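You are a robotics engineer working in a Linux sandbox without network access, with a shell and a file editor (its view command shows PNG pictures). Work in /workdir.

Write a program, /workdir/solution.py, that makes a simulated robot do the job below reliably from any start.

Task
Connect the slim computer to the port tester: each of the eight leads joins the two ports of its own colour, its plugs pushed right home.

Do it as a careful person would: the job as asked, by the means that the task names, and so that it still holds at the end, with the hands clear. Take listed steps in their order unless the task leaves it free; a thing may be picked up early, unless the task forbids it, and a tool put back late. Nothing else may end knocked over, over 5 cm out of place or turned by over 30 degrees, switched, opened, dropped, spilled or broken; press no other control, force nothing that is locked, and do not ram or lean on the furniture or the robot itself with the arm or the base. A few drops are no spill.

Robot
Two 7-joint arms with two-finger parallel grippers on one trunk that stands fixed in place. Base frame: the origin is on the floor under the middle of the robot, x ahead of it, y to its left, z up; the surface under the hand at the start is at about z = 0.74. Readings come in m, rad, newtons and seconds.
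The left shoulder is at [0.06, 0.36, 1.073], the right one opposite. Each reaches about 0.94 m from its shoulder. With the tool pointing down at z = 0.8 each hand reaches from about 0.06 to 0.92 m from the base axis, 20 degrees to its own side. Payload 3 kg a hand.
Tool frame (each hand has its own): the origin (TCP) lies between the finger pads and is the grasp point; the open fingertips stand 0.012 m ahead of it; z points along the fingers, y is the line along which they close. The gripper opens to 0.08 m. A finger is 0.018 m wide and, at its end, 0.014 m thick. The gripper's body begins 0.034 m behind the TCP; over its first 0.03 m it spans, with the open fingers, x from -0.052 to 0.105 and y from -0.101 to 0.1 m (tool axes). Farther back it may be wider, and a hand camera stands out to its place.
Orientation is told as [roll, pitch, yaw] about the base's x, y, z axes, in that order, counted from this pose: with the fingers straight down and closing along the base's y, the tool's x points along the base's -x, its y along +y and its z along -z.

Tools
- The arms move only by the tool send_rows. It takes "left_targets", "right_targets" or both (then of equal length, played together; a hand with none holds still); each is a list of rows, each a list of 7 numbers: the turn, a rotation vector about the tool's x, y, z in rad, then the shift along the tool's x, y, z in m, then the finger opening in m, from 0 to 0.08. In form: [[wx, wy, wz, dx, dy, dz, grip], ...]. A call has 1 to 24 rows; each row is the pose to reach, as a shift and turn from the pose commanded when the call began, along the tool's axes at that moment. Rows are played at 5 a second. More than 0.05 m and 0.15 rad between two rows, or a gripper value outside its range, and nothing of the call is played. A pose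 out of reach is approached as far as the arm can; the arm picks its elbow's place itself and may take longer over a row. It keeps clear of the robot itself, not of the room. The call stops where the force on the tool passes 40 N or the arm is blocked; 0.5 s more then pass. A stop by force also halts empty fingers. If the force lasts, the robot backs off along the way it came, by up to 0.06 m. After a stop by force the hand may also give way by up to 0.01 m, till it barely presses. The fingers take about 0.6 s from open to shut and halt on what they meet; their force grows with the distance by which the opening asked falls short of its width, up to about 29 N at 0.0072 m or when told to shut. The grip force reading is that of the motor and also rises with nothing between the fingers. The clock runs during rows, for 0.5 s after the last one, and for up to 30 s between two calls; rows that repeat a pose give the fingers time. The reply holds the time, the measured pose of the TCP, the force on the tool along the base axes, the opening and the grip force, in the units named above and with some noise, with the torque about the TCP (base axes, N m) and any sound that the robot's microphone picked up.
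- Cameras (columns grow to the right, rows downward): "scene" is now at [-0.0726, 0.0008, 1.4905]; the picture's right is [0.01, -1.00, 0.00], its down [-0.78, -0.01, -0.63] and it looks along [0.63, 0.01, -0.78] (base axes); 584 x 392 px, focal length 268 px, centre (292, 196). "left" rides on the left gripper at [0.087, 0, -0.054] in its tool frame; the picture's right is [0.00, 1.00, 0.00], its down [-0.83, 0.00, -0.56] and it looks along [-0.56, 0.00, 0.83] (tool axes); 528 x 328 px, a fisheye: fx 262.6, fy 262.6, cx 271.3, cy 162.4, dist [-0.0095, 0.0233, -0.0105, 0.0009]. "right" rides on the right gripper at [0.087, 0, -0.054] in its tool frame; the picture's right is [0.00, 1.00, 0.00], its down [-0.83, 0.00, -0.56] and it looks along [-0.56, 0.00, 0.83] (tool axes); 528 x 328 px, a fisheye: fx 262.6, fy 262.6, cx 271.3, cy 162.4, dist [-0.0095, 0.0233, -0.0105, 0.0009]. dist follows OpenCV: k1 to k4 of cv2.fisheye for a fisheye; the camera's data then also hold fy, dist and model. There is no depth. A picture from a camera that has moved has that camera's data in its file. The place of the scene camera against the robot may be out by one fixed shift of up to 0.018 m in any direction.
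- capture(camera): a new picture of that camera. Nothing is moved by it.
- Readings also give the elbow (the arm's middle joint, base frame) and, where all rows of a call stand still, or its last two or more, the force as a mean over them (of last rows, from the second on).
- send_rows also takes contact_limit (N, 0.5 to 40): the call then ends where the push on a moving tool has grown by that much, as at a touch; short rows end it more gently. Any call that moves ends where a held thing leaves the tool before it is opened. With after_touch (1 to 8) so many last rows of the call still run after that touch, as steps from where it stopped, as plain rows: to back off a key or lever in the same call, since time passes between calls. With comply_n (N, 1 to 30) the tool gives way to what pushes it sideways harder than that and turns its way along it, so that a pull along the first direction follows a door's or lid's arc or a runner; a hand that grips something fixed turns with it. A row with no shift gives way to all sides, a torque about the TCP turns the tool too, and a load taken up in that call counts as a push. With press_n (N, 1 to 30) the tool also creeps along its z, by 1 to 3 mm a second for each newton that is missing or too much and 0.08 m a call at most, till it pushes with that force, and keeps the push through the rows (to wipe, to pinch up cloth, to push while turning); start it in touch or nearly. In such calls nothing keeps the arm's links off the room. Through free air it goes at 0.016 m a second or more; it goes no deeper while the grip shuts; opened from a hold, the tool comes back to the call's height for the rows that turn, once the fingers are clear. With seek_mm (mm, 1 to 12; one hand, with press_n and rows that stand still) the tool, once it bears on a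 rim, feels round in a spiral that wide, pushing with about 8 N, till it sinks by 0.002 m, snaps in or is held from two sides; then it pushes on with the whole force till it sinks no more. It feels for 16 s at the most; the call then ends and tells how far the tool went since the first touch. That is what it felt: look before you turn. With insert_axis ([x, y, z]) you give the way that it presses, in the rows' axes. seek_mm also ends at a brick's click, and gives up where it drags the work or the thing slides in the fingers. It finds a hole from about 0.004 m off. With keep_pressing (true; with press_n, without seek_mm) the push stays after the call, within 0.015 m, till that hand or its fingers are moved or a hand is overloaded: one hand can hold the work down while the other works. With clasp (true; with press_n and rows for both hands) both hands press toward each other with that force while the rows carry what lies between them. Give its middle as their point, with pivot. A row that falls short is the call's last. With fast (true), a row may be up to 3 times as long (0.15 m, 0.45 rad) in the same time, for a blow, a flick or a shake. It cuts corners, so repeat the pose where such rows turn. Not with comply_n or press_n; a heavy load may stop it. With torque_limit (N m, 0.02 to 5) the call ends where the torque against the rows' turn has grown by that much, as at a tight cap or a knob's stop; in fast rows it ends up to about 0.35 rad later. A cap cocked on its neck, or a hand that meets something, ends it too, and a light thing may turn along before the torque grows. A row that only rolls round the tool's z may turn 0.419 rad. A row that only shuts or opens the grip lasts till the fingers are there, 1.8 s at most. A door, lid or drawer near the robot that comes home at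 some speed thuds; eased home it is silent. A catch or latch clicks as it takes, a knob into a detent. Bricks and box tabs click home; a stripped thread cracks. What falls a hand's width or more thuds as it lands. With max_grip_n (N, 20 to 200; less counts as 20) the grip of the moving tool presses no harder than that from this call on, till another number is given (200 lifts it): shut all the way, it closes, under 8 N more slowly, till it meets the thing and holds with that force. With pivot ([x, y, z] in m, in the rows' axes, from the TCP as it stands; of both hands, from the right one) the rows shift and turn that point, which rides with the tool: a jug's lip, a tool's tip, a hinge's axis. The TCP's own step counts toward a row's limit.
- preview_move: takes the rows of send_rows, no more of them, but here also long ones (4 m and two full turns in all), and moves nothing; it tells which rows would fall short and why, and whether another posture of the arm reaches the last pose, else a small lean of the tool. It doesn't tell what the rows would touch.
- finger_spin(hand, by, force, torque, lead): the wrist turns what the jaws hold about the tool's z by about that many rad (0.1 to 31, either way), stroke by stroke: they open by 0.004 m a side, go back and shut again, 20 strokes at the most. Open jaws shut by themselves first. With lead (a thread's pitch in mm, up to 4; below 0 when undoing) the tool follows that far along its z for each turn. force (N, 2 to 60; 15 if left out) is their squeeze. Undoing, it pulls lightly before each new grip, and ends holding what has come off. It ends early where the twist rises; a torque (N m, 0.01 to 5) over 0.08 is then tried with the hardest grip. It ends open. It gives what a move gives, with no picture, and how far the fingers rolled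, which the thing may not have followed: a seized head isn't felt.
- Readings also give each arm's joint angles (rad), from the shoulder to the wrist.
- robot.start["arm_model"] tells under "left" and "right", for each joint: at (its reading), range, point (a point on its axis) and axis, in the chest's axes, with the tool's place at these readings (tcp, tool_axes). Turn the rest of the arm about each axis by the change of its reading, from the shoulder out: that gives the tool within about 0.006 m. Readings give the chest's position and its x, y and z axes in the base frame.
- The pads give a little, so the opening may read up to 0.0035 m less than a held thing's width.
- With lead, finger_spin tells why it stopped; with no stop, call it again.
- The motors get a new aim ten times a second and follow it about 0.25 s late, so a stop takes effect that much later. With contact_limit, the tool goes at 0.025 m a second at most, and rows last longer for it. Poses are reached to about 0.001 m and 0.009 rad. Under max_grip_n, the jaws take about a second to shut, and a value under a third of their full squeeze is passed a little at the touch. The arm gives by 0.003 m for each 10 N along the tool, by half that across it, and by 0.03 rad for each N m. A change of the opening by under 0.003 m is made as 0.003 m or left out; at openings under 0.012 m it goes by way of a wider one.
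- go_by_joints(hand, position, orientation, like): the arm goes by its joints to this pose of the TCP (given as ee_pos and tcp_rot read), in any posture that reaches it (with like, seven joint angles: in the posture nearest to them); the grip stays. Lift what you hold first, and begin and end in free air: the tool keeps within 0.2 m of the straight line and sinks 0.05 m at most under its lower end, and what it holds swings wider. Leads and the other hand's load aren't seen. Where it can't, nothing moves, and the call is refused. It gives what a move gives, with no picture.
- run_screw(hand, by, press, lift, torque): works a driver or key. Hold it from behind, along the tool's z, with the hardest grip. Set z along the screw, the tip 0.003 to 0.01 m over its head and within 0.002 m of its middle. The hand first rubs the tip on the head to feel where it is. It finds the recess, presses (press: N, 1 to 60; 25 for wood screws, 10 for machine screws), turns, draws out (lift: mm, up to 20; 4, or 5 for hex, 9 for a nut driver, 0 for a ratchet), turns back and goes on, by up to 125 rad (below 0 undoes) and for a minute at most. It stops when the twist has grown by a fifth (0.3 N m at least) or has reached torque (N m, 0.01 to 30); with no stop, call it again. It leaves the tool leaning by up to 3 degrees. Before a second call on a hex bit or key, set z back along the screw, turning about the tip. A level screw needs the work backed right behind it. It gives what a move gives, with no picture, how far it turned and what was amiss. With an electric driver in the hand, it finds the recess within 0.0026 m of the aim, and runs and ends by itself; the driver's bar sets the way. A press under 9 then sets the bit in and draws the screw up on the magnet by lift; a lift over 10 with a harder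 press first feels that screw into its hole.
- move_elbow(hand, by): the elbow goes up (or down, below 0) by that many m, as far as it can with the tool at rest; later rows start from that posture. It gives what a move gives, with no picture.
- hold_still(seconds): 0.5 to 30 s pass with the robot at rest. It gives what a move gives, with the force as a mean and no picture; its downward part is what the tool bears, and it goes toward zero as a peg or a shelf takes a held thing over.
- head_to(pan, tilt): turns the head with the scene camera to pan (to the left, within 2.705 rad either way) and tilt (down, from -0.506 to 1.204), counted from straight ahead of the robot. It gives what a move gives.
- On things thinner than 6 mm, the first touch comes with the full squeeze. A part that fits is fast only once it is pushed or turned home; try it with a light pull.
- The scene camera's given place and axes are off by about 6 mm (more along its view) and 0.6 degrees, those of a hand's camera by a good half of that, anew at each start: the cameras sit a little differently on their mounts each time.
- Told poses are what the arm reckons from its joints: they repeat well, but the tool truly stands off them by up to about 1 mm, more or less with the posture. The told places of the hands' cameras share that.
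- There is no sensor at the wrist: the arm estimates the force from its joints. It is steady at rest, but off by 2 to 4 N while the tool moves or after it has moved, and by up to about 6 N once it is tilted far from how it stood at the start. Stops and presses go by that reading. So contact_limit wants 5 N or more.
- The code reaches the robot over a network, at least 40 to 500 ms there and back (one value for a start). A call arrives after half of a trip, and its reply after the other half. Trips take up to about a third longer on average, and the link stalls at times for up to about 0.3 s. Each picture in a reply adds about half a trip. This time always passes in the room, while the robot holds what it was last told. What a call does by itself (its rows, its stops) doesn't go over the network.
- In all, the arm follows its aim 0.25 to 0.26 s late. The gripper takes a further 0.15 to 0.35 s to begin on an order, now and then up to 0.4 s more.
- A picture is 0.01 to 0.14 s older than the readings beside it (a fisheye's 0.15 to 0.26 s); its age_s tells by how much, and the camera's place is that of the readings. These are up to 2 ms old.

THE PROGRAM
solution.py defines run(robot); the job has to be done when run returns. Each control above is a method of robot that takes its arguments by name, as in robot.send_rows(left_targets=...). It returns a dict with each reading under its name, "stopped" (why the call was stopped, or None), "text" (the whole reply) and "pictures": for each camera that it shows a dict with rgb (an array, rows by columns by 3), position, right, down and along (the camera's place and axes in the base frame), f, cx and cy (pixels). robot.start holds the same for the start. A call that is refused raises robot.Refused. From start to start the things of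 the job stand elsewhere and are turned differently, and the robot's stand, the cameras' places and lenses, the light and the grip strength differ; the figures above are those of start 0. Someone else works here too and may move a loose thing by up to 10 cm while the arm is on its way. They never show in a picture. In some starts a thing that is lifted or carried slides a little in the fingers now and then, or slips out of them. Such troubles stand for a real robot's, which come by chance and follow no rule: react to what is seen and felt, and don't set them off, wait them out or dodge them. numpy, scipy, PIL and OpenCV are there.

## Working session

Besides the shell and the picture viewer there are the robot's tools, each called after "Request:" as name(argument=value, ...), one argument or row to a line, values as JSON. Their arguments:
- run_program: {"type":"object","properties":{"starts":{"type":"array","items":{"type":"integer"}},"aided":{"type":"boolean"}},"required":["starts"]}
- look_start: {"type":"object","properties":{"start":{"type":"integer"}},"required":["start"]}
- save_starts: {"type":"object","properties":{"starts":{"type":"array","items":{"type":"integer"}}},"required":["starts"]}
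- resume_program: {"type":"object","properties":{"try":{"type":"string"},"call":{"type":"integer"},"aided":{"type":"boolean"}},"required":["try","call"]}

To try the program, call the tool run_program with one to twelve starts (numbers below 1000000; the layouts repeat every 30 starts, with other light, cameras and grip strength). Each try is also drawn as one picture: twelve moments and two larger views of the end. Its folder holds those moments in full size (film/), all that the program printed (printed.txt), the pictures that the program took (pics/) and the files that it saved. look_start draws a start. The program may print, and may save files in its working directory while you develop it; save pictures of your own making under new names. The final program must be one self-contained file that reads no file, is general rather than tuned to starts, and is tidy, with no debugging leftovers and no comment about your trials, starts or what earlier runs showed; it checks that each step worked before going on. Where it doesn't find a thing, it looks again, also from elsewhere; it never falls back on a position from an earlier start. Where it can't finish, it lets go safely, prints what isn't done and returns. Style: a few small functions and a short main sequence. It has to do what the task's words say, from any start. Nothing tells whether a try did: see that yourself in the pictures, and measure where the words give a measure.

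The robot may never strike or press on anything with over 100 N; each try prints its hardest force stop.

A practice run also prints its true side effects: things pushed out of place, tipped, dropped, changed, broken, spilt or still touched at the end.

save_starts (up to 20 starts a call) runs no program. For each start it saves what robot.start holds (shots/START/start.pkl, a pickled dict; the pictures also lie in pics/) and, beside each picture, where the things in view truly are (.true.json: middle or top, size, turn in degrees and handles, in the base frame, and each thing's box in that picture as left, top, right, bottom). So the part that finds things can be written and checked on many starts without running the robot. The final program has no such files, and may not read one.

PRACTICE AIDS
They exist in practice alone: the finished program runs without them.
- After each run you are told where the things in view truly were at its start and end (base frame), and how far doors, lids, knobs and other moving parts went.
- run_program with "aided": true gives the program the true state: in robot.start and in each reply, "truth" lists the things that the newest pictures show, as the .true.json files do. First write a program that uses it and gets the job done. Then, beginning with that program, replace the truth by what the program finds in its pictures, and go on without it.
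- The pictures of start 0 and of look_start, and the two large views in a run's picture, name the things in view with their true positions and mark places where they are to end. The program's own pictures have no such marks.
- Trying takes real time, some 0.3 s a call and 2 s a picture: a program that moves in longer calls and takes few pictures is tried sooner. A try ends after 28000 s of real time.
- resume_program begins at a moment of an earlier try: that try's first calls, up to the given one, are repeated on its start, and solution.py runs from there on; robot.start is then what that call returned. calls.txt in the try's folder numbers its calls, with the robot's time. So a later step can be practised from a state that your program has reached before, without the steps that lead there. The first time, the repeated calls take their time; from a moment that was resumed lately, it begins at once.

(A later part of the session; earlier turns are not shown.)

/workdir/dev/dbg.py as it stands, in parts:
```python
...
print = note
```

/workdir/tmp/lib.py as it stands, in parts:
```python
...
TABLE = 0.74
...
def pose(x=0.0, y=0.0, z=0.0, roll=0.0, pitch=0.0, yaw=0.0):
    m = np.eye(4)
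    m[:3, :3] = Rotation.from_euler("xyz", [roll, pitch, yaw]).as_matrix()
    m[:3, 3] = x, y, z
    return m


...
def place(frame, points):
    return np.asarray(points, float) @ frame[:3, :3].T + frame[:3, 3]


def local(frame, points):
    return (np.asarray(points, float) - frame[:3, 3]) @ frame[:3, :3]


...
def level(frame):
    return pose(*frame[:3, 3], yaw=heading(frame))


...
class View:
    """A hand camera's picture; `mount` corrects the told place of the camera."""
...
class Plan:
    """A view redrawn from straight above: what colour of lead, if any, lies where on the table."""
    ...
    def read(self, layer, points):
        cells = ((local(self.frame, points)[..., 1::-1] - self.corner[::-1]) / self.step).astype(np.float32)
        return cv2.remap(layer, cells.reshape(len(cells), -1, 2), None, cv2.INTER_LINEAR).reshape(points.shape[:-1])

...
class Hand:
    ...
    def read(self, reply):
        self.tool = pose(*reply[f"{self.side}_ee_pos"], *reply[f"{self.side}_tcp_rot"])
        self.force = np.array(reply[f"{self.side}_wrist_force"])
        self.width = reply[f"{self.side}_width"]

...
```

```bash
cd /workdir && cat dev/p5_work.py dev/dbg.py dev/mk.sh dev/ecommon.py dev/e3.py dev/sheet.py
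```

```text
def table_plan(hand, view, hands, frame, xs, ys, step):
    """A plan of the table from a view, leaving out what the boxes and the fingers cover."""
    hidden = np.zeros(view.rgb.shape[:2], bool)
    for box in (other.box for other in hands):
        hidden |= hidden_by(view, box, [-0.002, BOX_DEPTH], np.linspace(-1, 1, 5) * BOX_WIDTH / 2, [0.003 - PORT_HEIGHT, TOP])
    for side in (1, -1):
        span = side * (hand.width / 2 + np.array([-0.002, FINGER_THICK + 0.003]))
        hidden |= hidden_by(view, hand.tool, [-0.011, 0.011], span, [-FINGER_TIP - 0.002, 0.01])
        hidden |= hidden_by(view, hand.tool, [-0.011, 0.011], span + side * 0.012, [0.006, 0.04])
    return Plan(view, frame, xs, ys, step, hidden)


def survey(lookers, hands):
    """The plugs that lie on the table, best first, with the plans that they were seen in."""
    middle = (hands[0].box[:3, 3] + hands[1].box[:3, 3]) / 2
    plugs = []
    for back in (0.03, 0.19):
        spots = {hand: pose(middle[0] - back, middle[1] + hand.out * 0.25, TABLE + 0.17, pitch=0.35) for hand in lookers}
        move({hand: [spot] for hand, spot in spots.items()}, rest=2)
        for hand in lookers:
            frame = pose(*hand.tool[:2, 3], TABLE + 0.007)
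            plan = table_plan(hand, hand.look(), hands, frame, (-0.17, 0.14), (-0.3, 0.3), 0.001)
            plugs += find_plugs(plan, COLOURS)
    kept = []
    for plug in sorted(plugs, key=lambda plug: -plug.score):
        if all(np.linalg.norm(plug.frame[:3, 3] - other.frame[:3, 3]) > 0.03 for other in kept if other.colour == plug.colour):
            kept.append(plug)
    return kept


def examine(hand, hands, plug):
    """Look at a plug from close by, from two sides."""
    views = []
    for side in (-1, 1):
        hand.go(pose(*plug.frame[:2, 3], TABLE + 0.095, yaw=heading(plug.frame)) @ pose(-0.005, side * 0.04), rest=2)
        views.append(hand.look())
        frame = pose(*plug.frame[:2, 3], TABLE + 0.007, yaw=heading(plug.frame))
        plan = table_plan(hand, views[-1], hands, frame, (-0.085, 0.03), (-0.07, 0.07), 0.0007)
        seen = find_plugs(plan, [plug.colour])
        if not seen:
            return None
        plug = max(seen, key=lambda other: other.score)
    return fit_plug(views, plug)


def settled(plug):
    """The plug, laid flat on the table if it was seen to lie nearly so."""
    kind = KINDS[plug.colour]
    ends = place(plug.frame, [(0, 0, 0), (-kind.body, 0, 0)])[:, 2] - TABLE - kind.height / 2
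    if ends.max() > 0.0017:
        return plug
    return plug._replace(frame=pose(*plug.frame[:2, 3], TABLE + kind.height / 2, yaw=heading(plug.frame)))


def grasp_frame(plug, by_relief, high=0.0):
    kind = KINDS[plug.colour]
    back = kind.body + (FINGER_WIDE / 2 + 0.001 if by_relief else -FINGER_WIDE / 2)
    middle = place(plug.frame, (-back, 0, 0))
    return pose(*middle[:2], middle[2] + FINGER_TIP + 0.001 - kind.height / 2 + high, yaw=heading(plug.frame))


def pick(hand, plug, by_relief, high=0.0):
    kind, at = KINDS[plug.colour], grasp_frame(plug, by_relief, high)
    hand.grip = (0.007 if by_relief else kind.width) + 0.008
    hand.go(raised(at, 0.075))
    hand.go(raised(at, 0.015), step=0.02)
    reply = hand.go(at, step=0.005, contact_limit=10)
    hand.grip = 0
    hand.go(hand.aim, rest=4)
    x, _, z, _, pitch, _ = hand.numbers(np.linalg.inv(hand.tool) @ plug.frame)
    hand.held = Plug(plug.colour, pose(x, 0, z, pitch=pitch), 1)
    print("pick", hand.side, plug.colour, by_relief, reply["stopped"], hand.width, hand.force, np.array([x, z, pitch]))


# ---- development wrapper
import pickle as _pk, time as _tm, traceback as _tb
np.set_printoptions(precision=4, suppress=True, linewidth=170)
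_LOG = open("log.txt", "w")
_PICS = {}
_STATE = {"calls": 0, "t": 0.0, "last": {}}
_print = print
def note(*a):
    _print(f"[{_STATE['calls']} t={_STATE['t']:.0f} p{len(_PICS)}]", *a, file=_LOG, flush=True)
class _Spy:
    def __init__(s, r): s._r = r; s.start = r.start; s.Refused = r.Refused; _STATE["last"] = r.start
    def __getattr__(s, name):
        f = getattr(s._r, name)
        def call(**kw):
            rep = f(**kw); _STATE["calls"] += 1
            if name == "capture":
                c = kw["camera"]; p = dict(rep["pictures"][c]); l = _STATE["last"]
                if c != "scene": p.update(tcp=l[c + "_ee_pos"], rot=l[c + "_tcp_rot"], w=l[c + "_width"])
                p["truth"] = rep.get("truth"); p["side"] = c
                _PICS[f"{len(_PICS)}"] = p
            elif "time" in rep and "left_ee_pos" in rep:
                _STATE["t"] = rep["time"]; _STATE["last"] = rep
                odd = [l for l in rep["text"].split("\n") if l and not l.startswith(("left_", "right_", "time", "chest", "head", "truth", "left j", "right j", "stops so"))]
                if odd: note("   reply:", " | ".join(odd)[:400])
            return rep
        return call
_run = run
def run(robot):
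    try: _run(_Spy(robot))
    except Exception: _print(_tb.format_exc()[-1500:])
    finally: _pk.dump(_PICS, open("pics.pkl", "wb"))
print = note
#!/bin/bash
cd /workdir
out=""
for f in dev/p[0-9]_*.py; do [ -n "$out" ] && out+=$'\n\n\n'; out+="$(cat $f)"; done
echo "$out" > tmp/lib.py
cp tmp/lib.py solution.py
[ -n "$1" ] && cat dev/$1.py >> solution.py
cat dev/dbg.py >> solution.py
python3 -m py_compile solution.py


def start(robot):
    hands = [Hand(robot, side) for side in ("left", "right")]
    move({h: [pose(0.5, h.out * 0.36, TABLE + 0.28)] for h in hands})
    for h in hands:
        study_box(h)
        h.go(pose(0.5, h.out * 0.36, TABLE + 0.28))
    _pk.dump({h.side: (h.mount, h.box, h.order) for h in hands}, open("state.pkl", "wb"))
    return hands

def rel(h, tag):
    p = np.linalg.inv(h.port(h.held.colour)) @ h.tool @ h.held.frame
    print("  ", tag, np.round(p[:3, 3] * 1000, 1), "F", np.round(h.force, 1), "w", h.width)

def refit(h):
    home = h.port(h.held.colour) @ np.linalg.inv(h.held.frame)
    h.go(raised(home @ pose(-0.025), 0.065), rest=2)
    b, n = fit_box(h.look(), h.box, [3e-3, 3e-3, 1e-3, 2e-3, 2e-3, 0.02])
    print("refit", n, np.round(between(h.box, b) * 1000, 1))
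    h.box = b



def start(robot):
    hands = [Hand(robot, side) for side in ("left", "right")]
    move({h: [pose(0.5, h.out * 0.36, TABLE + 0.28)] for h in hands})
    for h in hands:
        study_box(h)
        h.go(pose(0.5, h.out * 0.36, TABLE + 0.28))
    _pk.dump({h.side: (h.mount, h.box, h.order) for h in hands}, open("state.pkl", "wb"))
    return hands

def rel(h, tag):
    p = np.linalg.inv(h.port(h.held.colour)) @ h.tool @ h.held.frame
    print("  ", tag, np.round(p[:3, 3] * 1000, 1), "F", np.round(h.force, 1), "w", h.width)

def refit(h):
    home = h.port(h.held.colour) @ np.linalg.inv(h.held.frame)
    h.go(raised(home @ pose(-0.025), 0.065), rest=2)
    b, n = fit_box(h.look(), h.box, [3e-3, 3e-3, 1e-3, 2e-3, 2e-3, 0.02])
    print("refit", n, np.round(between(h.box, b) * 1000, 1))
    h.box = b

def attempt(h, off):
    kind = KINDS[h.held.colour]
    print("try", h.held.colour, off)
    tip = pose(kind.tip)
    home = h.port(h.held.colour) @ pose(0, off[0] / 1000, off[1] / 1000, np.radians(off[3]), np.radians(off[2])) @ np.linalg.inv(tip) @ np.linalg.inv(h.held.frame)
    h.go(home @ pose(-0.012), step=0.02); h.go(home @ pose(-0.003), step=0.005, rest=2); rel(h, "front")
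    r = h.go(h.aim, rest=2, press_n=28, seek_mm=4, insert_axis=[-1, 0, 0]); h.aim = h.tool; rel(h, "sought")
    h.picture()
    h.go(h.aim @ pose(-0.004), step=0.005, rest=1); rel(h, "pull")
    h.go(h.aim @ pose(-0.025), step=0.003)

def run(robot):
    hands = start(robot)
    for h, c, relief in ((hands[0], "white", True), (hands[0], "red", True), (hands[1], "yellow", False), (hands[1], "black", True)):
        plugs = survey(hands, hands)
        q = [p for p in plugs if p.colour == c and p.frame[1, 3] * h.out > 0][0]
        move({g: [pose(0.5, g.out * 0.4, TABLE + 0.25)] for g in hands})
        h.grip = 0.06
        h.go(pose(*q.frame[:2, 3], TABLE + 0.13, yaw=heading(q.frame)))
        f = settled(examine(h, hands, q))
        pick(h, f, relief, 0.0 if relief else 0.003); h.picture(); at = h.aim
        h.go(raised(h.aim, 0.02), step=0.01); h.go(raised(h.aim, 0.10), rest=2); h.picture()
        refit(h)
        for off in ((0, 0, 0, 0), (0, 2.5, 0, 0), (0, 0, 7, 0), (0, 0, 0, 8), (0, 0, -7, 0), (0, 0, 0, 0)):
            attempt(h, off)
        h.go(raised(h.aim, 0.08), raised(at, 0.1), raised(at, 0.003)); h.grip = 0.03; h.go(h.aim, rest=3); h.go(raised(at, 0.12)); h.grip = OPEN
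import sys,pickle,cv2,numpy as np
P=pickle.load(open(f'runs/{sys.argv[1]}/pics.pkl','rb'))
f=float(sys.argv[2]); n=int(sys.argv[3]); keys=sys.argv[4:] or list(P)
ims=[]
for k in keys:
    im=P[k]['rgb']
    im=im[::-1,::-1] if P[k].get('model') else im[40:368,28:556]
    im=cv2.resize(im,None,fx=f,fy=f,interpolation=cv2.INTER_CUBIC); cv2.putText(im,k,(30,25),0,0.7,(255,255,0),2); ims.append(im)
while len(ims)%n: ims.append(ims[0]*0)
cv2.imwrite('tmp/a.png',np.vstack([np.hstack(ims[i:i+n]) for i in range(0,len(ims),n)])[...,::-1])
```

View /workdir/start0/pics/000_scene.png

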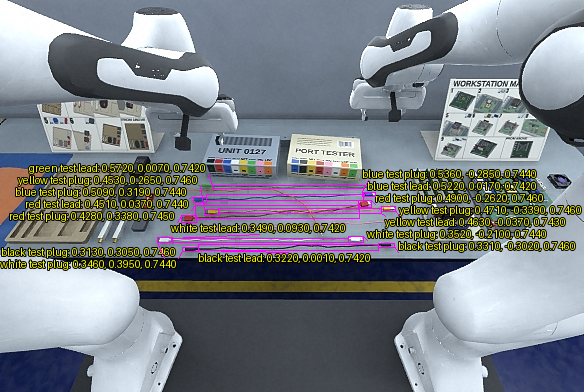

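```bash
cd /workdir && ls runs/012_start67 runs/012_start67/film runs/008_start30 shots 2>/dev/null | head -80; cat runs/012_start67/log.txt | cut -c1-220
```

```text
runs/008_start30:
calls.txt
film
film.png
pics
pics.pkl
printed.txt
solution.py

runs/012_start67:
calls.txt
film
film.png
log.txt
pics
pics.pkl
printed.txt
solution.py
state.pkl

runs/012_start67/film:
00_0s.png
01_18s.png
02_42s.png
03_59s.png
04_96s.png
05_144s.png
06_219s.png
07_279s.png
08_379s.png
09_444s.png
10_558s.png
11_633s.png

shots:
0
1
10
11
2
3
4
5
6
7
8
9
[17 t=21 p8] left 5.815918 blaredbluwhiyelgrepinora [-0.0027 -0.0016  0.0075 -0.0047 -0.0016 -0.0022] [ 0.6683  0.1626  0.7804  0.0004 -0.0005 -0.018 ] 0.14931842739114876
[34 t=42 p16] right 5.6979656 blublayelredpinwhioragre [ 0.0002 -0.0024  0.003  -0.0051 -0.001  -0.0054] [ 0.6688 -0.1338  0.7814  0.0008  0.0079 -0.0115] 0.2095584479963138
[50 t=63 p22]    reply: stopped in row 4 (left hand): the force on the tool changed by as much as was asked; the commanded pose now lies on the row's line, as far along as the tool got
[51 t=65 p22] pick left white True stopped in row 4 (left hand): the force on the tool changed by as much as was asked; the commanded pose now lies on the row's line, as far along as the tool got 0.0052 [-0.3  0.3 -0.5] 
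[57 t=72 p25] refit 108 [0.1 0.  0.1 2.2 0.  2.2]
[57 t=72 p25] try white (0, 0, 0, 0)
[59 t=75 p25]    front [-12.    0.4  -1.5] F [-1.3  1.5  0. ] w 0.0052
[60 t=90 p25]    reply: the left tool went since the first touch: [0.0128, 0.0007, -0.0206] | stopped in row 3 (left hand): it sank and bears again, or is held from two sides; the commanded pose is now the measured one
[60 t=90 p25]    sought [  2.4   0.2 -24.7] F [-3.9  1.5  0.5] w 0.0048
[62 t=91 p26]    pull [  0.7   0.2 -24.2] F [-0.9  0.7  0.2] w 0.0048
[63 t=94 p26] try white (0, 2.5, 0, 0)
[65 t=96 p26]    front [-10.3   0.2   2.7] F [-0.2  0.3  0. ] w 0.0048
[66 t=98 p26]    reply: stopped in row 3 (left hand): the held thing left the tool; the commanded pose is now the measured one
[66 t=98 p26]    sought [7.8 0.1 2.7] F [-1.4  1.7  0.2] w 0.0
[68 t=100 p27]    pull [3.8 0.4 2.5] F [-0.1  1.6  0.5] w 0.0
[69 t=102 p27] try white (0, 0, 7, 0)
[71 t=104 p27]    front [-11.9  -0.1   1.3] F [-1.1  0.  -0.5] w 0.0
[72 t=125 p27]    reply: the left tool went since the first touch: [0.0, -0.0033, -0.0014]
[72 t=125 p27]    sought [27.7 -2.5 -4.4] F [-8.2 -1.6  5.2] w 0.0
[74 t=126 p28]    pull [25.9 -1.4 -5.6] F [-1.4  1.7  0.6] w 0.0
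[75 t=128 p28] try white (0, 0, 0, 8)
[77 t=131 p28]    front [-10.1   1.7  -0.8] F [-1.9 -0.7 -0.2] w 0.0
[78 t=144 p28]    reply: the left tool went since the first touch: [0.0003, -0.0051, -0.0033] | stopped in row 3 (left hand): the force on the tool passed its limit at 40 N (the readings are from after the stop); the com
[78 t=144 p28]    sought [31.8 -4.  -4.2] F [-4.9  0.7  0.4] w 0.0
[80 t=145 p29]    pull [28.3 -3.9 -4.2] F [0.  1.3 1.1] w 0.0
[81 t=148 p29] try white (0, 0, -7, 0)
[83 t=150 p29]    front [-11.7  -0.   -1.7] F [ 0.8  1.7 -1. ] w 0.0
[84 t=169 p29]    reply: the left tool went since the first touch: [0.0, 0.0072, 0.0083]
[84 t=169 p29]    sought [33.   7.6 11.7] F [-8.9  0.8 -0.9] w 0.0
[86 t=170 p30]    pull [32.9  8.7 14.4] F [-1.9  0.5 -0.3] w 0.0
[87 t=172 p30] try white (0, 0, 0, 0)
[89 t=175 p30]    front [-8.8  0.9  2.6] F [-1.4  1.  -0.6] w 0.0
[90 t=195 p30]    reply: the left tool went since the first touch: [0.0, -0.0022, 0.0]
[90 t=195 p30]    sought [32.6 -1.9  3.5] F [-6.2 -1.3  2. ] w 0.0
[92 t=196 p31]    pull [29.8 -1.6  2.5] F [-0.2  1.7 -0.5] w 0.0
[111 t=226 p37]    reply: stopped in row 4 (left hand): the force on the tool changed by as much as was asked; the commanded pose now lies on the row's line, as far along as the tool got
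[112 t=228 p37] pick left red True stopped in row 4 (left hand): the force on the tool changed by as much as was asked; the commanded pose now lies on the row's line, as far along as the tool got 0.0 [ 0.1  1.  -0.8] [ 0
[118 t=234 p40] refit 40 [ 3.9 -2.2  0.1 -4.9  1.9  6. ]
[118 t=234 p40] try red (0, 0, 0, 0)
[120 t=237 p40]    front [-12.2   0.1  -0.9] F [-1.9  1.2 -0.3] w 0.0
[121 t=255 p40]    reply: the left tool went since the first touch: [0.0, -0.0093, -0.0024]
[121 t=255 p40]    sought [26.4 -9.4 -2.8] F [-7.8 -0.2  3.5] w 0.0
[123 t=257 p41]    pull [23.5 -9.6 -4.8] F [-0.3 -0.1 -0.7] w 0.0
[124 t=259 p41] try red (0, 2.5, 0, 0)
[126 t=261 p41]    front [-11.2   0.2   0.4] F [-1.8  0.1  0.4] w 0.0
[127 t=279 p41]    reply: the left tool went since the first touch: [0.0001, -0.005, -0.0013] | stopped in row 3 (left hand): the force on the tool passed its limit at 40 N (the readings are from after the stop); the com
[127 t=279 p41]    sought [26.7 -4.3  0. ] F [-5.7  1.7  0.8] w 0.0096
[129 t=280 p42]    pull [23.7 -4.6  0.1] F [-1.7  0.7 -0.8] w 0.0
[130 t=282 p42] try red (0, 0, 7, 0)
[132 t=284 p42]    front [-11.2   0.1   0.9] F [-1.6 -0.3 -0.5] w 0.0
[133 t=305 p42]    reply: the left tool went since the first touch: [-0.0005, -0.0035, -0.0025]
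[133 t=305 p42]    sought [22.6 -3.4 -4.4] F [-8.9 -0.5  2.2] w 0.0
[135 t=306 p43]    pull [20.8 -1.5 -4. ] F [-1.5  0.8 -1.1] w 0.0
[136 t=308 p43] try red (0, 0, 0, 8)
[138 t=311 p43]    front [-10.1   2.1  -0.8] F [-1.1  0.6  0.1] w 0.0
[139 t=331 p43]    reply: the left tool went since the first touch: [-0.0001, -0.0013, -0.0023]
[139 t=331 p43]    sought [26.5  0.4 -2.8] F [-6.4 -0.8  3. ] w 0.0
[141 t=332 p44]    pull [23.4  0.5 -3.8] F [-1.4  1.5 -1. ] w 0.0
[142 t=334 p44] try red (0, 0, -7, 0)
[144 t=337 p44]    front [-10.8   0.2  -2.3] F [-0.6  0.3  0.1] w 0.0
[145 t=357 p44]    reply: the left tool went since the first touch: [-0.0001, -0.0027, 0.0069]
[145 t=357 p44]    sought [27.7 -2.3  8.5] F [-9.   1.5  2. ] w 0.0
[147 t=358 p45]    pull [26.7 -2.4  9. ] F [-0.5  1.   0.1] w 0.0
[148 t=360 p45] try red (0, 0, 0, 0)
[150 t=363 p45]    front [-9.7  0.1  0.5] F [-0.2 -0.5  0. ] w 0.0
[151 t=371 p45]    reply: the left tool went since the first touch: [0.0001, -0.0025, 0.001] | stopped in row 3 (left hand): the force on the tool passed its limit at 40 N (the readings are from after the stop); the comm
[151 t=371 p45]    sought [26.9 -2.6  2.1] F [-1.4 -0.2  0.6] w 0.0
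[153 t=372 p46]    pull [23.2 -2.6  1.7] F [-0.3 -0.1  1.4] w 0.0
[173 t=404 p52] pick right yellow False None 0.0141 [-1.7  0.9  0.6] [ 0.0155 -0.009   0.005 ]
[179 t=411 p55] refit 127 [ 0.1 -0.2 -0.   0.4  0.7  0.7]
[179 t=411 p55] try yellow (0, 0, 0, 0)
[181 t=414 p55]    front [-19.    0.   -0.9] F [-0.5 -1.  -0.9] w 0.0141
[182 t=418 p55]    reply: the right tool went since the first touch: [0.0106, 0.0002, 0.0006] | heard: snap | stopped in row 3 (right hand): it sank and bears again, or is held from two sides; the commanded pose is now t
[182 t=418 p55]    sought [0.2 0.4 0.1] F [-1.6 -0.4  2. ] w 0.0141
[184 t=419 p56]    pull [-1.3  0.2  0.1] F [ 8.3  1.7 -1.7] w 0.0141
[185 t=422 p56]    reply: heard: pop
[185 t=422 p56] try yellow (0, 2.5, 0, 0)
[187 t=424 p56]    front [-16.6  -0.1   2.2] F [-0.5  0.4 -1.1] w 0.0141
[188 t=428 p56]    reply: the right tool went since the first touch: [0.0093, 0.0003, 0.0002] | heard: snap | stopped in row 3 (right hand): it sank and bears again, or is held from two sides; the commanded pose is now t
[188 t=428 p56]    sought [0.6 0.4 0.5] F [-4.6 -0.3  3.1] w 0.0141
[190 t=429 p57]    pull [0.4 0.3 0.6] F [ 5.8  2.2 -2.3] w 0.0141
[191 t=431 p57]    reply: heard: pop
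[191 t=431 p57] try yellow (0, 0, 7, 0)
[193 t=434 p57]    front [-16.3   0.    1.7] F [-1.   0.9 -0.1] w 0.0141
[194 t=444 p57]    reply: the right tool went since the first touch: [0.0031, 0.0, -0.0001] | stopped in row 3 (right hand): it sank and bears again, or is held from two sides; the commanded pose is now the measured one
[194 t=444 p57]    sought [-6.1  0.4  1.4] F [-0.8  0.8  0.2] w 0.0141
[196 t=446 p58]    pull [-6.2  0.4  1.4] F [ 8.1  2.6 -2.9] w 0.0141
[197 t=448 p58] try yellow (0, 0, 0, 8)
[199 t=450 p58]    front [-16.7   0.5  -0. ] F [-0.7 -0.4  0.5] w 0.0141
[200 t=459 p58]    reply: the right tool went since the first touch: [0.0004, 0.0005, 0.0016] | stopped in row 3 (right hand): it sank and bears again, or is held from two sides; the commanded pose is now the measured on
[200 t=459 p58]    sought [-11.9  -0.5   0.8] F [-3.5 -0.3  1.1] w 0.0141
[202 t=460 p59]    pull [-14.5  -0.7   0.5] F [ 0.5 -0.2 -0.1] w 0.0141
[203 t=463 p59] try yellow (0, 0, -7, 0)
[205 t=465 p59]    front [-16.2  -0.2  -3.4] F [-0.6 -0.1 -0.5] w 0.0141
[206 t=470 p59]    reply: the right tool went since the first touch: [0.0142, 0.0001, 0.0046] | heard: snap | stopped in row 3 (right hand): it sank and bears again, or is held from two sides; the commanded pose is now t
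[206 t=470 p59]    sought [ 0.9 -0.   0.1] F [-3.   0.8 -0.7] w 0.0141
[208 t=472 p60]    pull [ 0.7 -0.1  0.1] F [ 7.6  2.8 -4.2] w 0.0141
[209 t=474 p60]    reply: heard: pop
[209 t=474 p60] try yellow (0, 0, 0, 0)
[211 t=476 p60]    front [-17.1  -0.1  -0.6] F [-0.9  0.8  0.1] w 0.0141
[212 t=480 p60]    reply: the right tool went since the first touch: [0.0101, 0.0002, 0.0005] | heard: snap | stopped in row 3 (right hand): it sank and bears again, or is held from two sides; the commanded pose is now t
[212 t=480 p60]    sought [1.7 0.6 0.1] F [-1.8 -0.4  1. ] w 0.0141
[214 t=481 p61]    pull [0.7 0.5 0.3] F [ 7.3  1.7 -2.4] w 0.0141
[215 t=484 p61]    reply: heard: pop
[234 t=514 p67] pick right black True None 0.0056 [-1.1  0.4  0.9] [ 0.0398 -0.0074 -0.001 ]
[240 t=521 p70] refit 107 [ 1.2  0.6 -0.   1.2 -0.3 -5.1]
[240 t=521 p70] try black (0, 0, 0, 0)
[242 t=524 p70]    front [-13.6   0.4  -0.1] F [-0.8  0.3 -0.4] w 0.0059
[243 t=541 p70]    reply: the right tool went since the first touch: [0.0016, -0.0006, 0.0021]
[243 t=541 p70]    sought [-4.8 -0.8 -1. ] F [-8.8  2.3  0.6] w 0.0052
[245 t=542 p71]    pull [-4.9 -2.5  0.6] F [-0.3  2.5 -0.7] w 0.0052
[246 t=545 p71] try black (0, 2.5, 0, 0)
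[248 t=547 p71]    front [-9.3 -2.3  3.9] F [-1.4  0.5 -1.3] w 0.0052
[249 t=558 p71]    reply: the right tool went since the first touch: [0.0051, 0.0023, -0.0077] | stopped in row 3 (right hand): it sank and bears again, or is held from two sides; the commanded pose is now the measured o
[249 t=558 p71]    sought [-4.2  0.7 -6.1] F [-1.9 -0.5 -0.7] w 0.0056
[251 t=559 p72]    pull [-4.9  0.1 -4.6] F [ 4.9 -0.9  0.6] w 0.0056
[252 t=561 p72] try black (0, 0, 7, 0)
[254 t=564 p72]    front [-12.9  -0.2   0.6] F [0.  0.  0.5] w 0.0056
[255 t=581 p72]    reply: the right tool went since the first touch: [0.0029, -0.0039, -0.0023]
[255 t=581 p72]    sought [-6.8 -3.8 -2.8] F [-4.8  0.9  0.1] w 0.0052
[257 t=582 p73]    pull [-7.2 -4.9 -1. ] F [ 1.6 -0.2  0.5] w 0.0052
[258 t=585 p73] try black (0, 0, 0, 8)
[260 t=587 p73]    front [-10.7  -1.3   1.1] F [-0.3  0.6  0.4] w 0.0052
[261 t=590 p73]    reply: the right tool went since the first touch: [0.0177, -0.0006, 0.0001] | stopped in row 3 (right hand): the held thing left the tool; the commanded pose is now the measured one
[261 t=590 p73]    sought [14.5 -0.8 -0.6] F [ 0.2 -0.1 -0.1] w 0.0
[263 t=592 p74]    pull [11.  -0.9 -0.6] F [ 0.7  0.  -0.6] w 0.0
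[264 t=594 p74] try black (0, 0, -7, 0)
[266 t=596 p74]    front [-12.6   0.   -2.3] F [-1.3  0.5  0.4] w 0.0
[267 t=609 p74]    sought [21.3  1.1  2.9] F [-9.5  0.8 -0.3] w 0.0
[269 t=610 p75]    pull [19.8 -0.2  2.5] F [-0.5  1.  -0.5] w 0.0
[270 t=613 p75] try black (0, 0, 0, 0)
[272 t=615 p75]    front [-10.9  -1.1   0.2] F [-2.   0.6  0.5] w 0.0
[273 t=623 p75]    reply: the right tool went since the first touch: [0.0003, -0.0027, -0.0001] | stopped in row 3 (right hand): the force on the tool passed its limit at 40 N (the readings are from after the stop); the 
[273 t=623 p75]    sought [30.7 -4.4  1. ] F [-4.8 -2.5  0.4] w 0.0
[275 t=624 p76]    pull [27.1 -3.1  1.3] F [-0.1 -0.6 -0.3] w 0.0
```

```bash
cd /workdir && cat dev/t_plan.py | head -40; python3 - <<'E'
import pickle
P=pickle.load(open('runs/008_start30/pics.pkl','rb'))
print(P.keys())
for k in P: print(k, {a:(b if a not in('rgb','truth') else None) for a,b in P[k].items()})
print(P[k]['truth'])
E
ls shots/0 shots/0/pics
```

```text
import pickle,time,sys
exec(open('dev/p1_core.py').read()); exec(open('dev/p2_box.py').read())
B=pickle.load(open('tmp/boxes.pkl','rb'))
RK={30:'R2',31:'R',32:'R',33:'R',34:'R',35:'R',36:'R',37:'R2',38:'R2',39:'R2',40:'R',41:'R'}
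ims=[]
for s in map(int,sys.argv[1:]):
    P=pickle.load(open(f'runs/008_start{s}/pics.pkl','rb'))
    bl,br=B[s,'L'][0],B[s,RK[s]][0]
    x0=(bl[0,3]+br[0,3])/2; y0=(bl[1,3]+br[1,3])/2; st=.00125
    fr=pose(x0,y0,TABLE+.004)
    a=Plan(View(P['L2'],np.zeros(6)),fr,(-.36,.06),(0,.56),st).rgb
    b=Plan(View(P['R2'],np.zeros(6)),fr,(-.36,.06),(-.56,0),st).rgb
    im=np.hstack([b,a]).astype(np.uint8).copy()
    for bx in (bl,br):
        for d,c in ((0,(255,0,0)),(.105,(255,0,255))):
            p=local(fr,place(level(bx),[(0.05,.133,0),(-d,.133,0),(-d,-.133,0),(0.05,-.133,0)]))
            cv2.polylines(im,[np.stack([(p[:,1]+.56)/st,(p[:,0]+.36)/st],1).astype(np.int32)],False,c,1)
    im=im[::-1,::-1].copy(); cv2.putText(im,str(s),(5,25),0,.8,(255,255,0),2); ims.append(im)
cv2.imwrite('tmp/a.png',np.vstack([np.hstack(ims[i:i+2]) for i in range(0,len(ims),2)])[...,::-1])
dict_keys(['L', 'R', 'L2', 'R2'])
L {'position': array([0.3339, 0.1996, 1.0532]), 'right': array([-0.    ,  1.    ,  0.0013]), 'down': array([ 8.266e-01, -8.000e-04,  5.627e-01]), 'along': array([ 0.5627,  0.0011, -0.8266]), 'f': 262.6, 'cx': 271.3, 'cy': 162.4, 'fy': 262.6, 'dist': array([-0.0095,  0.0233, -0.0105,  0.0009]), 'model': 'fisheye', 'age_s': 0.213, 'rgb': None, 'tcp': [0.42, 0.1999, 1.0002], 'rot': [0.0, 0.0, 0.002], 'w': 0.0799, 'truth': None}
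R {'position': array([ 0.3327, -0.2   ,  1.0531]), 'right': array([-2.0e-04,  1.0e+00,  1.5e-03]), 'down': array([ 8.265e-01, -7.000e-04,  5.629e-01]), 'along': array([ 0.5629,  0.0014, -0.8265]), 'f': 262.6, 'cx': 271.3, 'cy': 162.4, 'fy': 262.6, 'dist': array([-0.0095,  0.0233, -0.0105,  0.0009]), 'model': 'fisheye', 'age_s': 0.155, 'rgb': None, 'tcp': [0.4197, -0.2002, 0.9995], 'rot': [0.0, 0.001, 0.002], 'w': 0.0799, 'truth': None}
L2 {'position': array([0.4136, 0.3002, 0.9926]), 'right': array([-2.0e-04,  1.0e+00,  1.2e-03]), 'down': array([ 8.268e-01, -5.000e-04,  5.625e-01]), 'along': array([ 0.5625,  0.001 , -0.8268]), 'f': 262.6, 'cx': 271.3, 'cy': 162.4, 'fy': 262.6, 'dist': array([-0.0095,  0.0233, -0.0105,  0.0009]), 'model': 'fisheye', 'age_s': 0.228, 'rgb': None, 'tcp': [0.5001, 0.3004, 0.9396], 'rot': [0.0, 0.002, 0.002], 'w': 0.0799, 'truth': None}
R2 {'position': array([ 0.4126, -0.3002,  0.9933]), 'right': array([-4.0e-04,  1.0e+00,  1.4e-03]), 'down': array([ 8.263e-01, -6.000e-04,  5.632e-01]), 'along': array([ 0.5632,  0.0015, -0.8263]), 'f': 262.6, 'cx': 271.3, 'cy': 162.4, 'fy': 262.6, 'dist': array([-0.0095,  0.0233, -0.0105,  0.0009]), 'model': 'fisheye', 'age_s': 0.17, 'rgb': None, 'tcp': [0.4996, -0.3003, 0.9397], 'rot': [0.0, 0.001, 0.002], 'w': 0.0799, 'truth': None}
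[{'name': 'black test lead', 'centre': [0.322, 0.001, 0.742], 'corners': [[0.314, 0.283, 0.746], [0.331, -0.28, 0.746], [0.331, -0.28, 0.746], [0.314, 0.283, 0.746]], 'top_z': 0.746}, {'name': 'black test plug', 'centre': [0.313, 0.305, 0.746], 'size': [0.012, 0.012, 0.048], 'yaw': 2.0, 'tilt': 90, 'foot_top_z': [0.74, 0.752]}, {'name': 'black test plug', 'centre': [0.331, -0.302, 0.746], 'size': [0.012, 0.012, 0.048], 'yaw': -178.0, 'tilt': 90, 'foot_top_z': [0.74, 0.752]}, {'name': 'red test lead', 'centre': [0.451, 0.037, 0.744], 'corners': [[0.429, 0.318, 0.746], [0.485, -0.242, 0.747], [0.485, -0.242, 0.747], [0.429, 0.318, 0.746]], 'top_z': 0.747}, {'name': 'red test plug', 'centre': [0.427, 0.338, 0.745], 'size': [0.02, 0.011, 0.045], 'yaw': 5.0, 'tilt': 90, 'foot_top_z': [0.74, 0.751]}, {'name': 'red test plug', 'centre': [0.49, -0.261, 0.746], 'size': [0.02, 0.011, 0.045], 'yaw': -165.0, 'tilt': 88, 'foot_top_z': [0.74, 0.752]}, {'name': 'blue test lead', 'centre': [0.522, 0.017, 0.742], 'corners': [[0.51, 0.299, 0.744], [0.535, -0.265, 0.744], [0.535, -0.265, 0.744], [0.51, 0.299, 0.744]], 'top_z': 0.744}, {'name': 'blue test plug', 'centre': [0.509, 0.319, 0.744], 'size': [0.016, 0.009, 0.045], 'yaw': 3.0, 'tilt': 90, 'foot_top_z': [0.74, 0.749]}, {'name': 'blue test plug', 'centre': [0.536, -0.285, 0.744], 'size': [0.016, 0.009, 0.045], 'yaw': -177.0, 'tilt': 90, 'foot_top_z': [0.74, 0.749]}, {'name': 'white test lead', 'centre': [0.349, 0.093, 0.742], 'corners': [[0.346, 0.375, 0.744], [0.351, -0.189, 0.744], [0.351, -0.189, 0.744], [0.346, 0.375, 0.744]], 'top_z': 0.744}, {'name': 'white test plug', 'centre': [0.346, 0.395, 0.744], 'size': [0.016, 0.009, 0.045], 'yaw': 1.0, 'tilt': 90, 'foot_top_z': [0.74, 0.749]}, {'name': 'white test plug', 'centre': [0.352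, -0.21, 0.744], 'size': [0.016, 0.009, 0.045], 'yaw': -179.0, 'tilt': 90, 'foot_top_z': [0.74, 0.749]}, {'name': 'yellow test lead', 'centre': [0.463, -0.037, 0.743], 'corners': [[0.454, 0.244, 0.746], [0.47, -0.317, 0.746], [0.47, -0.317, 0.746], [0.454, 0.244, 0.746]], 'top_z': 0.746}, {'name': 'yellow test plug', 'centre': [0.453, 0.266, 0.746], 'size': [0.015, 0.013, 0.047], 'yaw': 3.0, 'tilt': 90, 'foot_top_z': [0.74, 0.753]}, {'name': 'yellow test plug', 'centre': [0.471, -0.338, 0.746], 'size': [0.015, 0.013, 0.047], 'yaw': -177.0, 'tilt': 90, 'foot_top_z': [0.74, 0.753]}, {'name': 'green test lead', 'centre': [0.572, 0.007, 0.742], 'corners': [[0.572, 0.289, 0.745], [0.569, -0.275, 0.745], [0.569, -0.275, 0.745], [0.572, 0.289, 0.745]], 'top_z': 0.745}]
shots/0:
pics
start.pkl

shots/0/pics:
000_left.json
000_left.png
000_left.true.json
000_right.json
000_right.png
000_right.true.json
000_scene.json
000_scene.png
000_scene.true.json
```

```bash
cd /workdir && dev/mk.sh && cat > dev/t_plan.py <<'E'
import pickle,time,sys
exec(open('tmp/lib.py').read())
B=pickle.load(open('tmp/boxes.pkl','rb'))
RK={30:'R2',31:'R',32:'R',33:'R',34:'R',35:'R',36:'R',37:'R2',38:'R2',39:'R2',40:'R',41:'R'}
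ims=[]
for s in map(int,sys.argv[1:]):
    P=pickle.load(open(f'runs/008_start{s}/pics.pkl','rb'))
    bl,br=B[s,'L'][0],B[s,RK[s]][0]
    x0=(bl[0,3]+br[0,3])/2; y0=(bl[1,3]+br[1,3])/2; st=.00125
    fr=pose(x0,y0,TABLE+.004)
    hid=np.zeros((328,528),bool)
    a=Plan(View(P['L2'],np.zeros(6)),fr,(-.36,.06),(0,.56),st,hid).rgb
    b=Plan(View(P['R2'],np.zeros(6)),fr,(-.36,.06),(-.56,0),st,hid).rgb
    im=np.hstack([b,a]).astype(np.uint8).copy()
    for bx in (bl,br):
        for d,c in ((0,(255,0,0)),(.105,(255,0,255))):
            p=local(fr,place(level(bx),[(0.05,.133,0),(-d,.133,0),(-d,-.133,0),(0.05,-.133,0)]))
            cv2.polylines(im,[np.stack([(p[:,1]+.56)/st,(p[:,0]+.36)/st],1).astype(np.int32)],False,c,1)
    im=im[::-1,::-1].copy(); cv2.putText(im,f"{s} x0={x0:.2f} y0={y0:.2f}",(5,25),0,.7,(255,255,0),2); ims.append(im)
cv2.imwrite('tmp/a.png',np.vstack([np.hstack(ims[i:i+2]) for i in range(0,len(ims),2)])[...,::-1])
E
python3 dev/t_plan.py 30 31 32 33 34 35 && cp tmp/a.png tmp/b.png && python3 dev/t_plan.py 36 37 38 39 40 41
```

```text
(no output)
```

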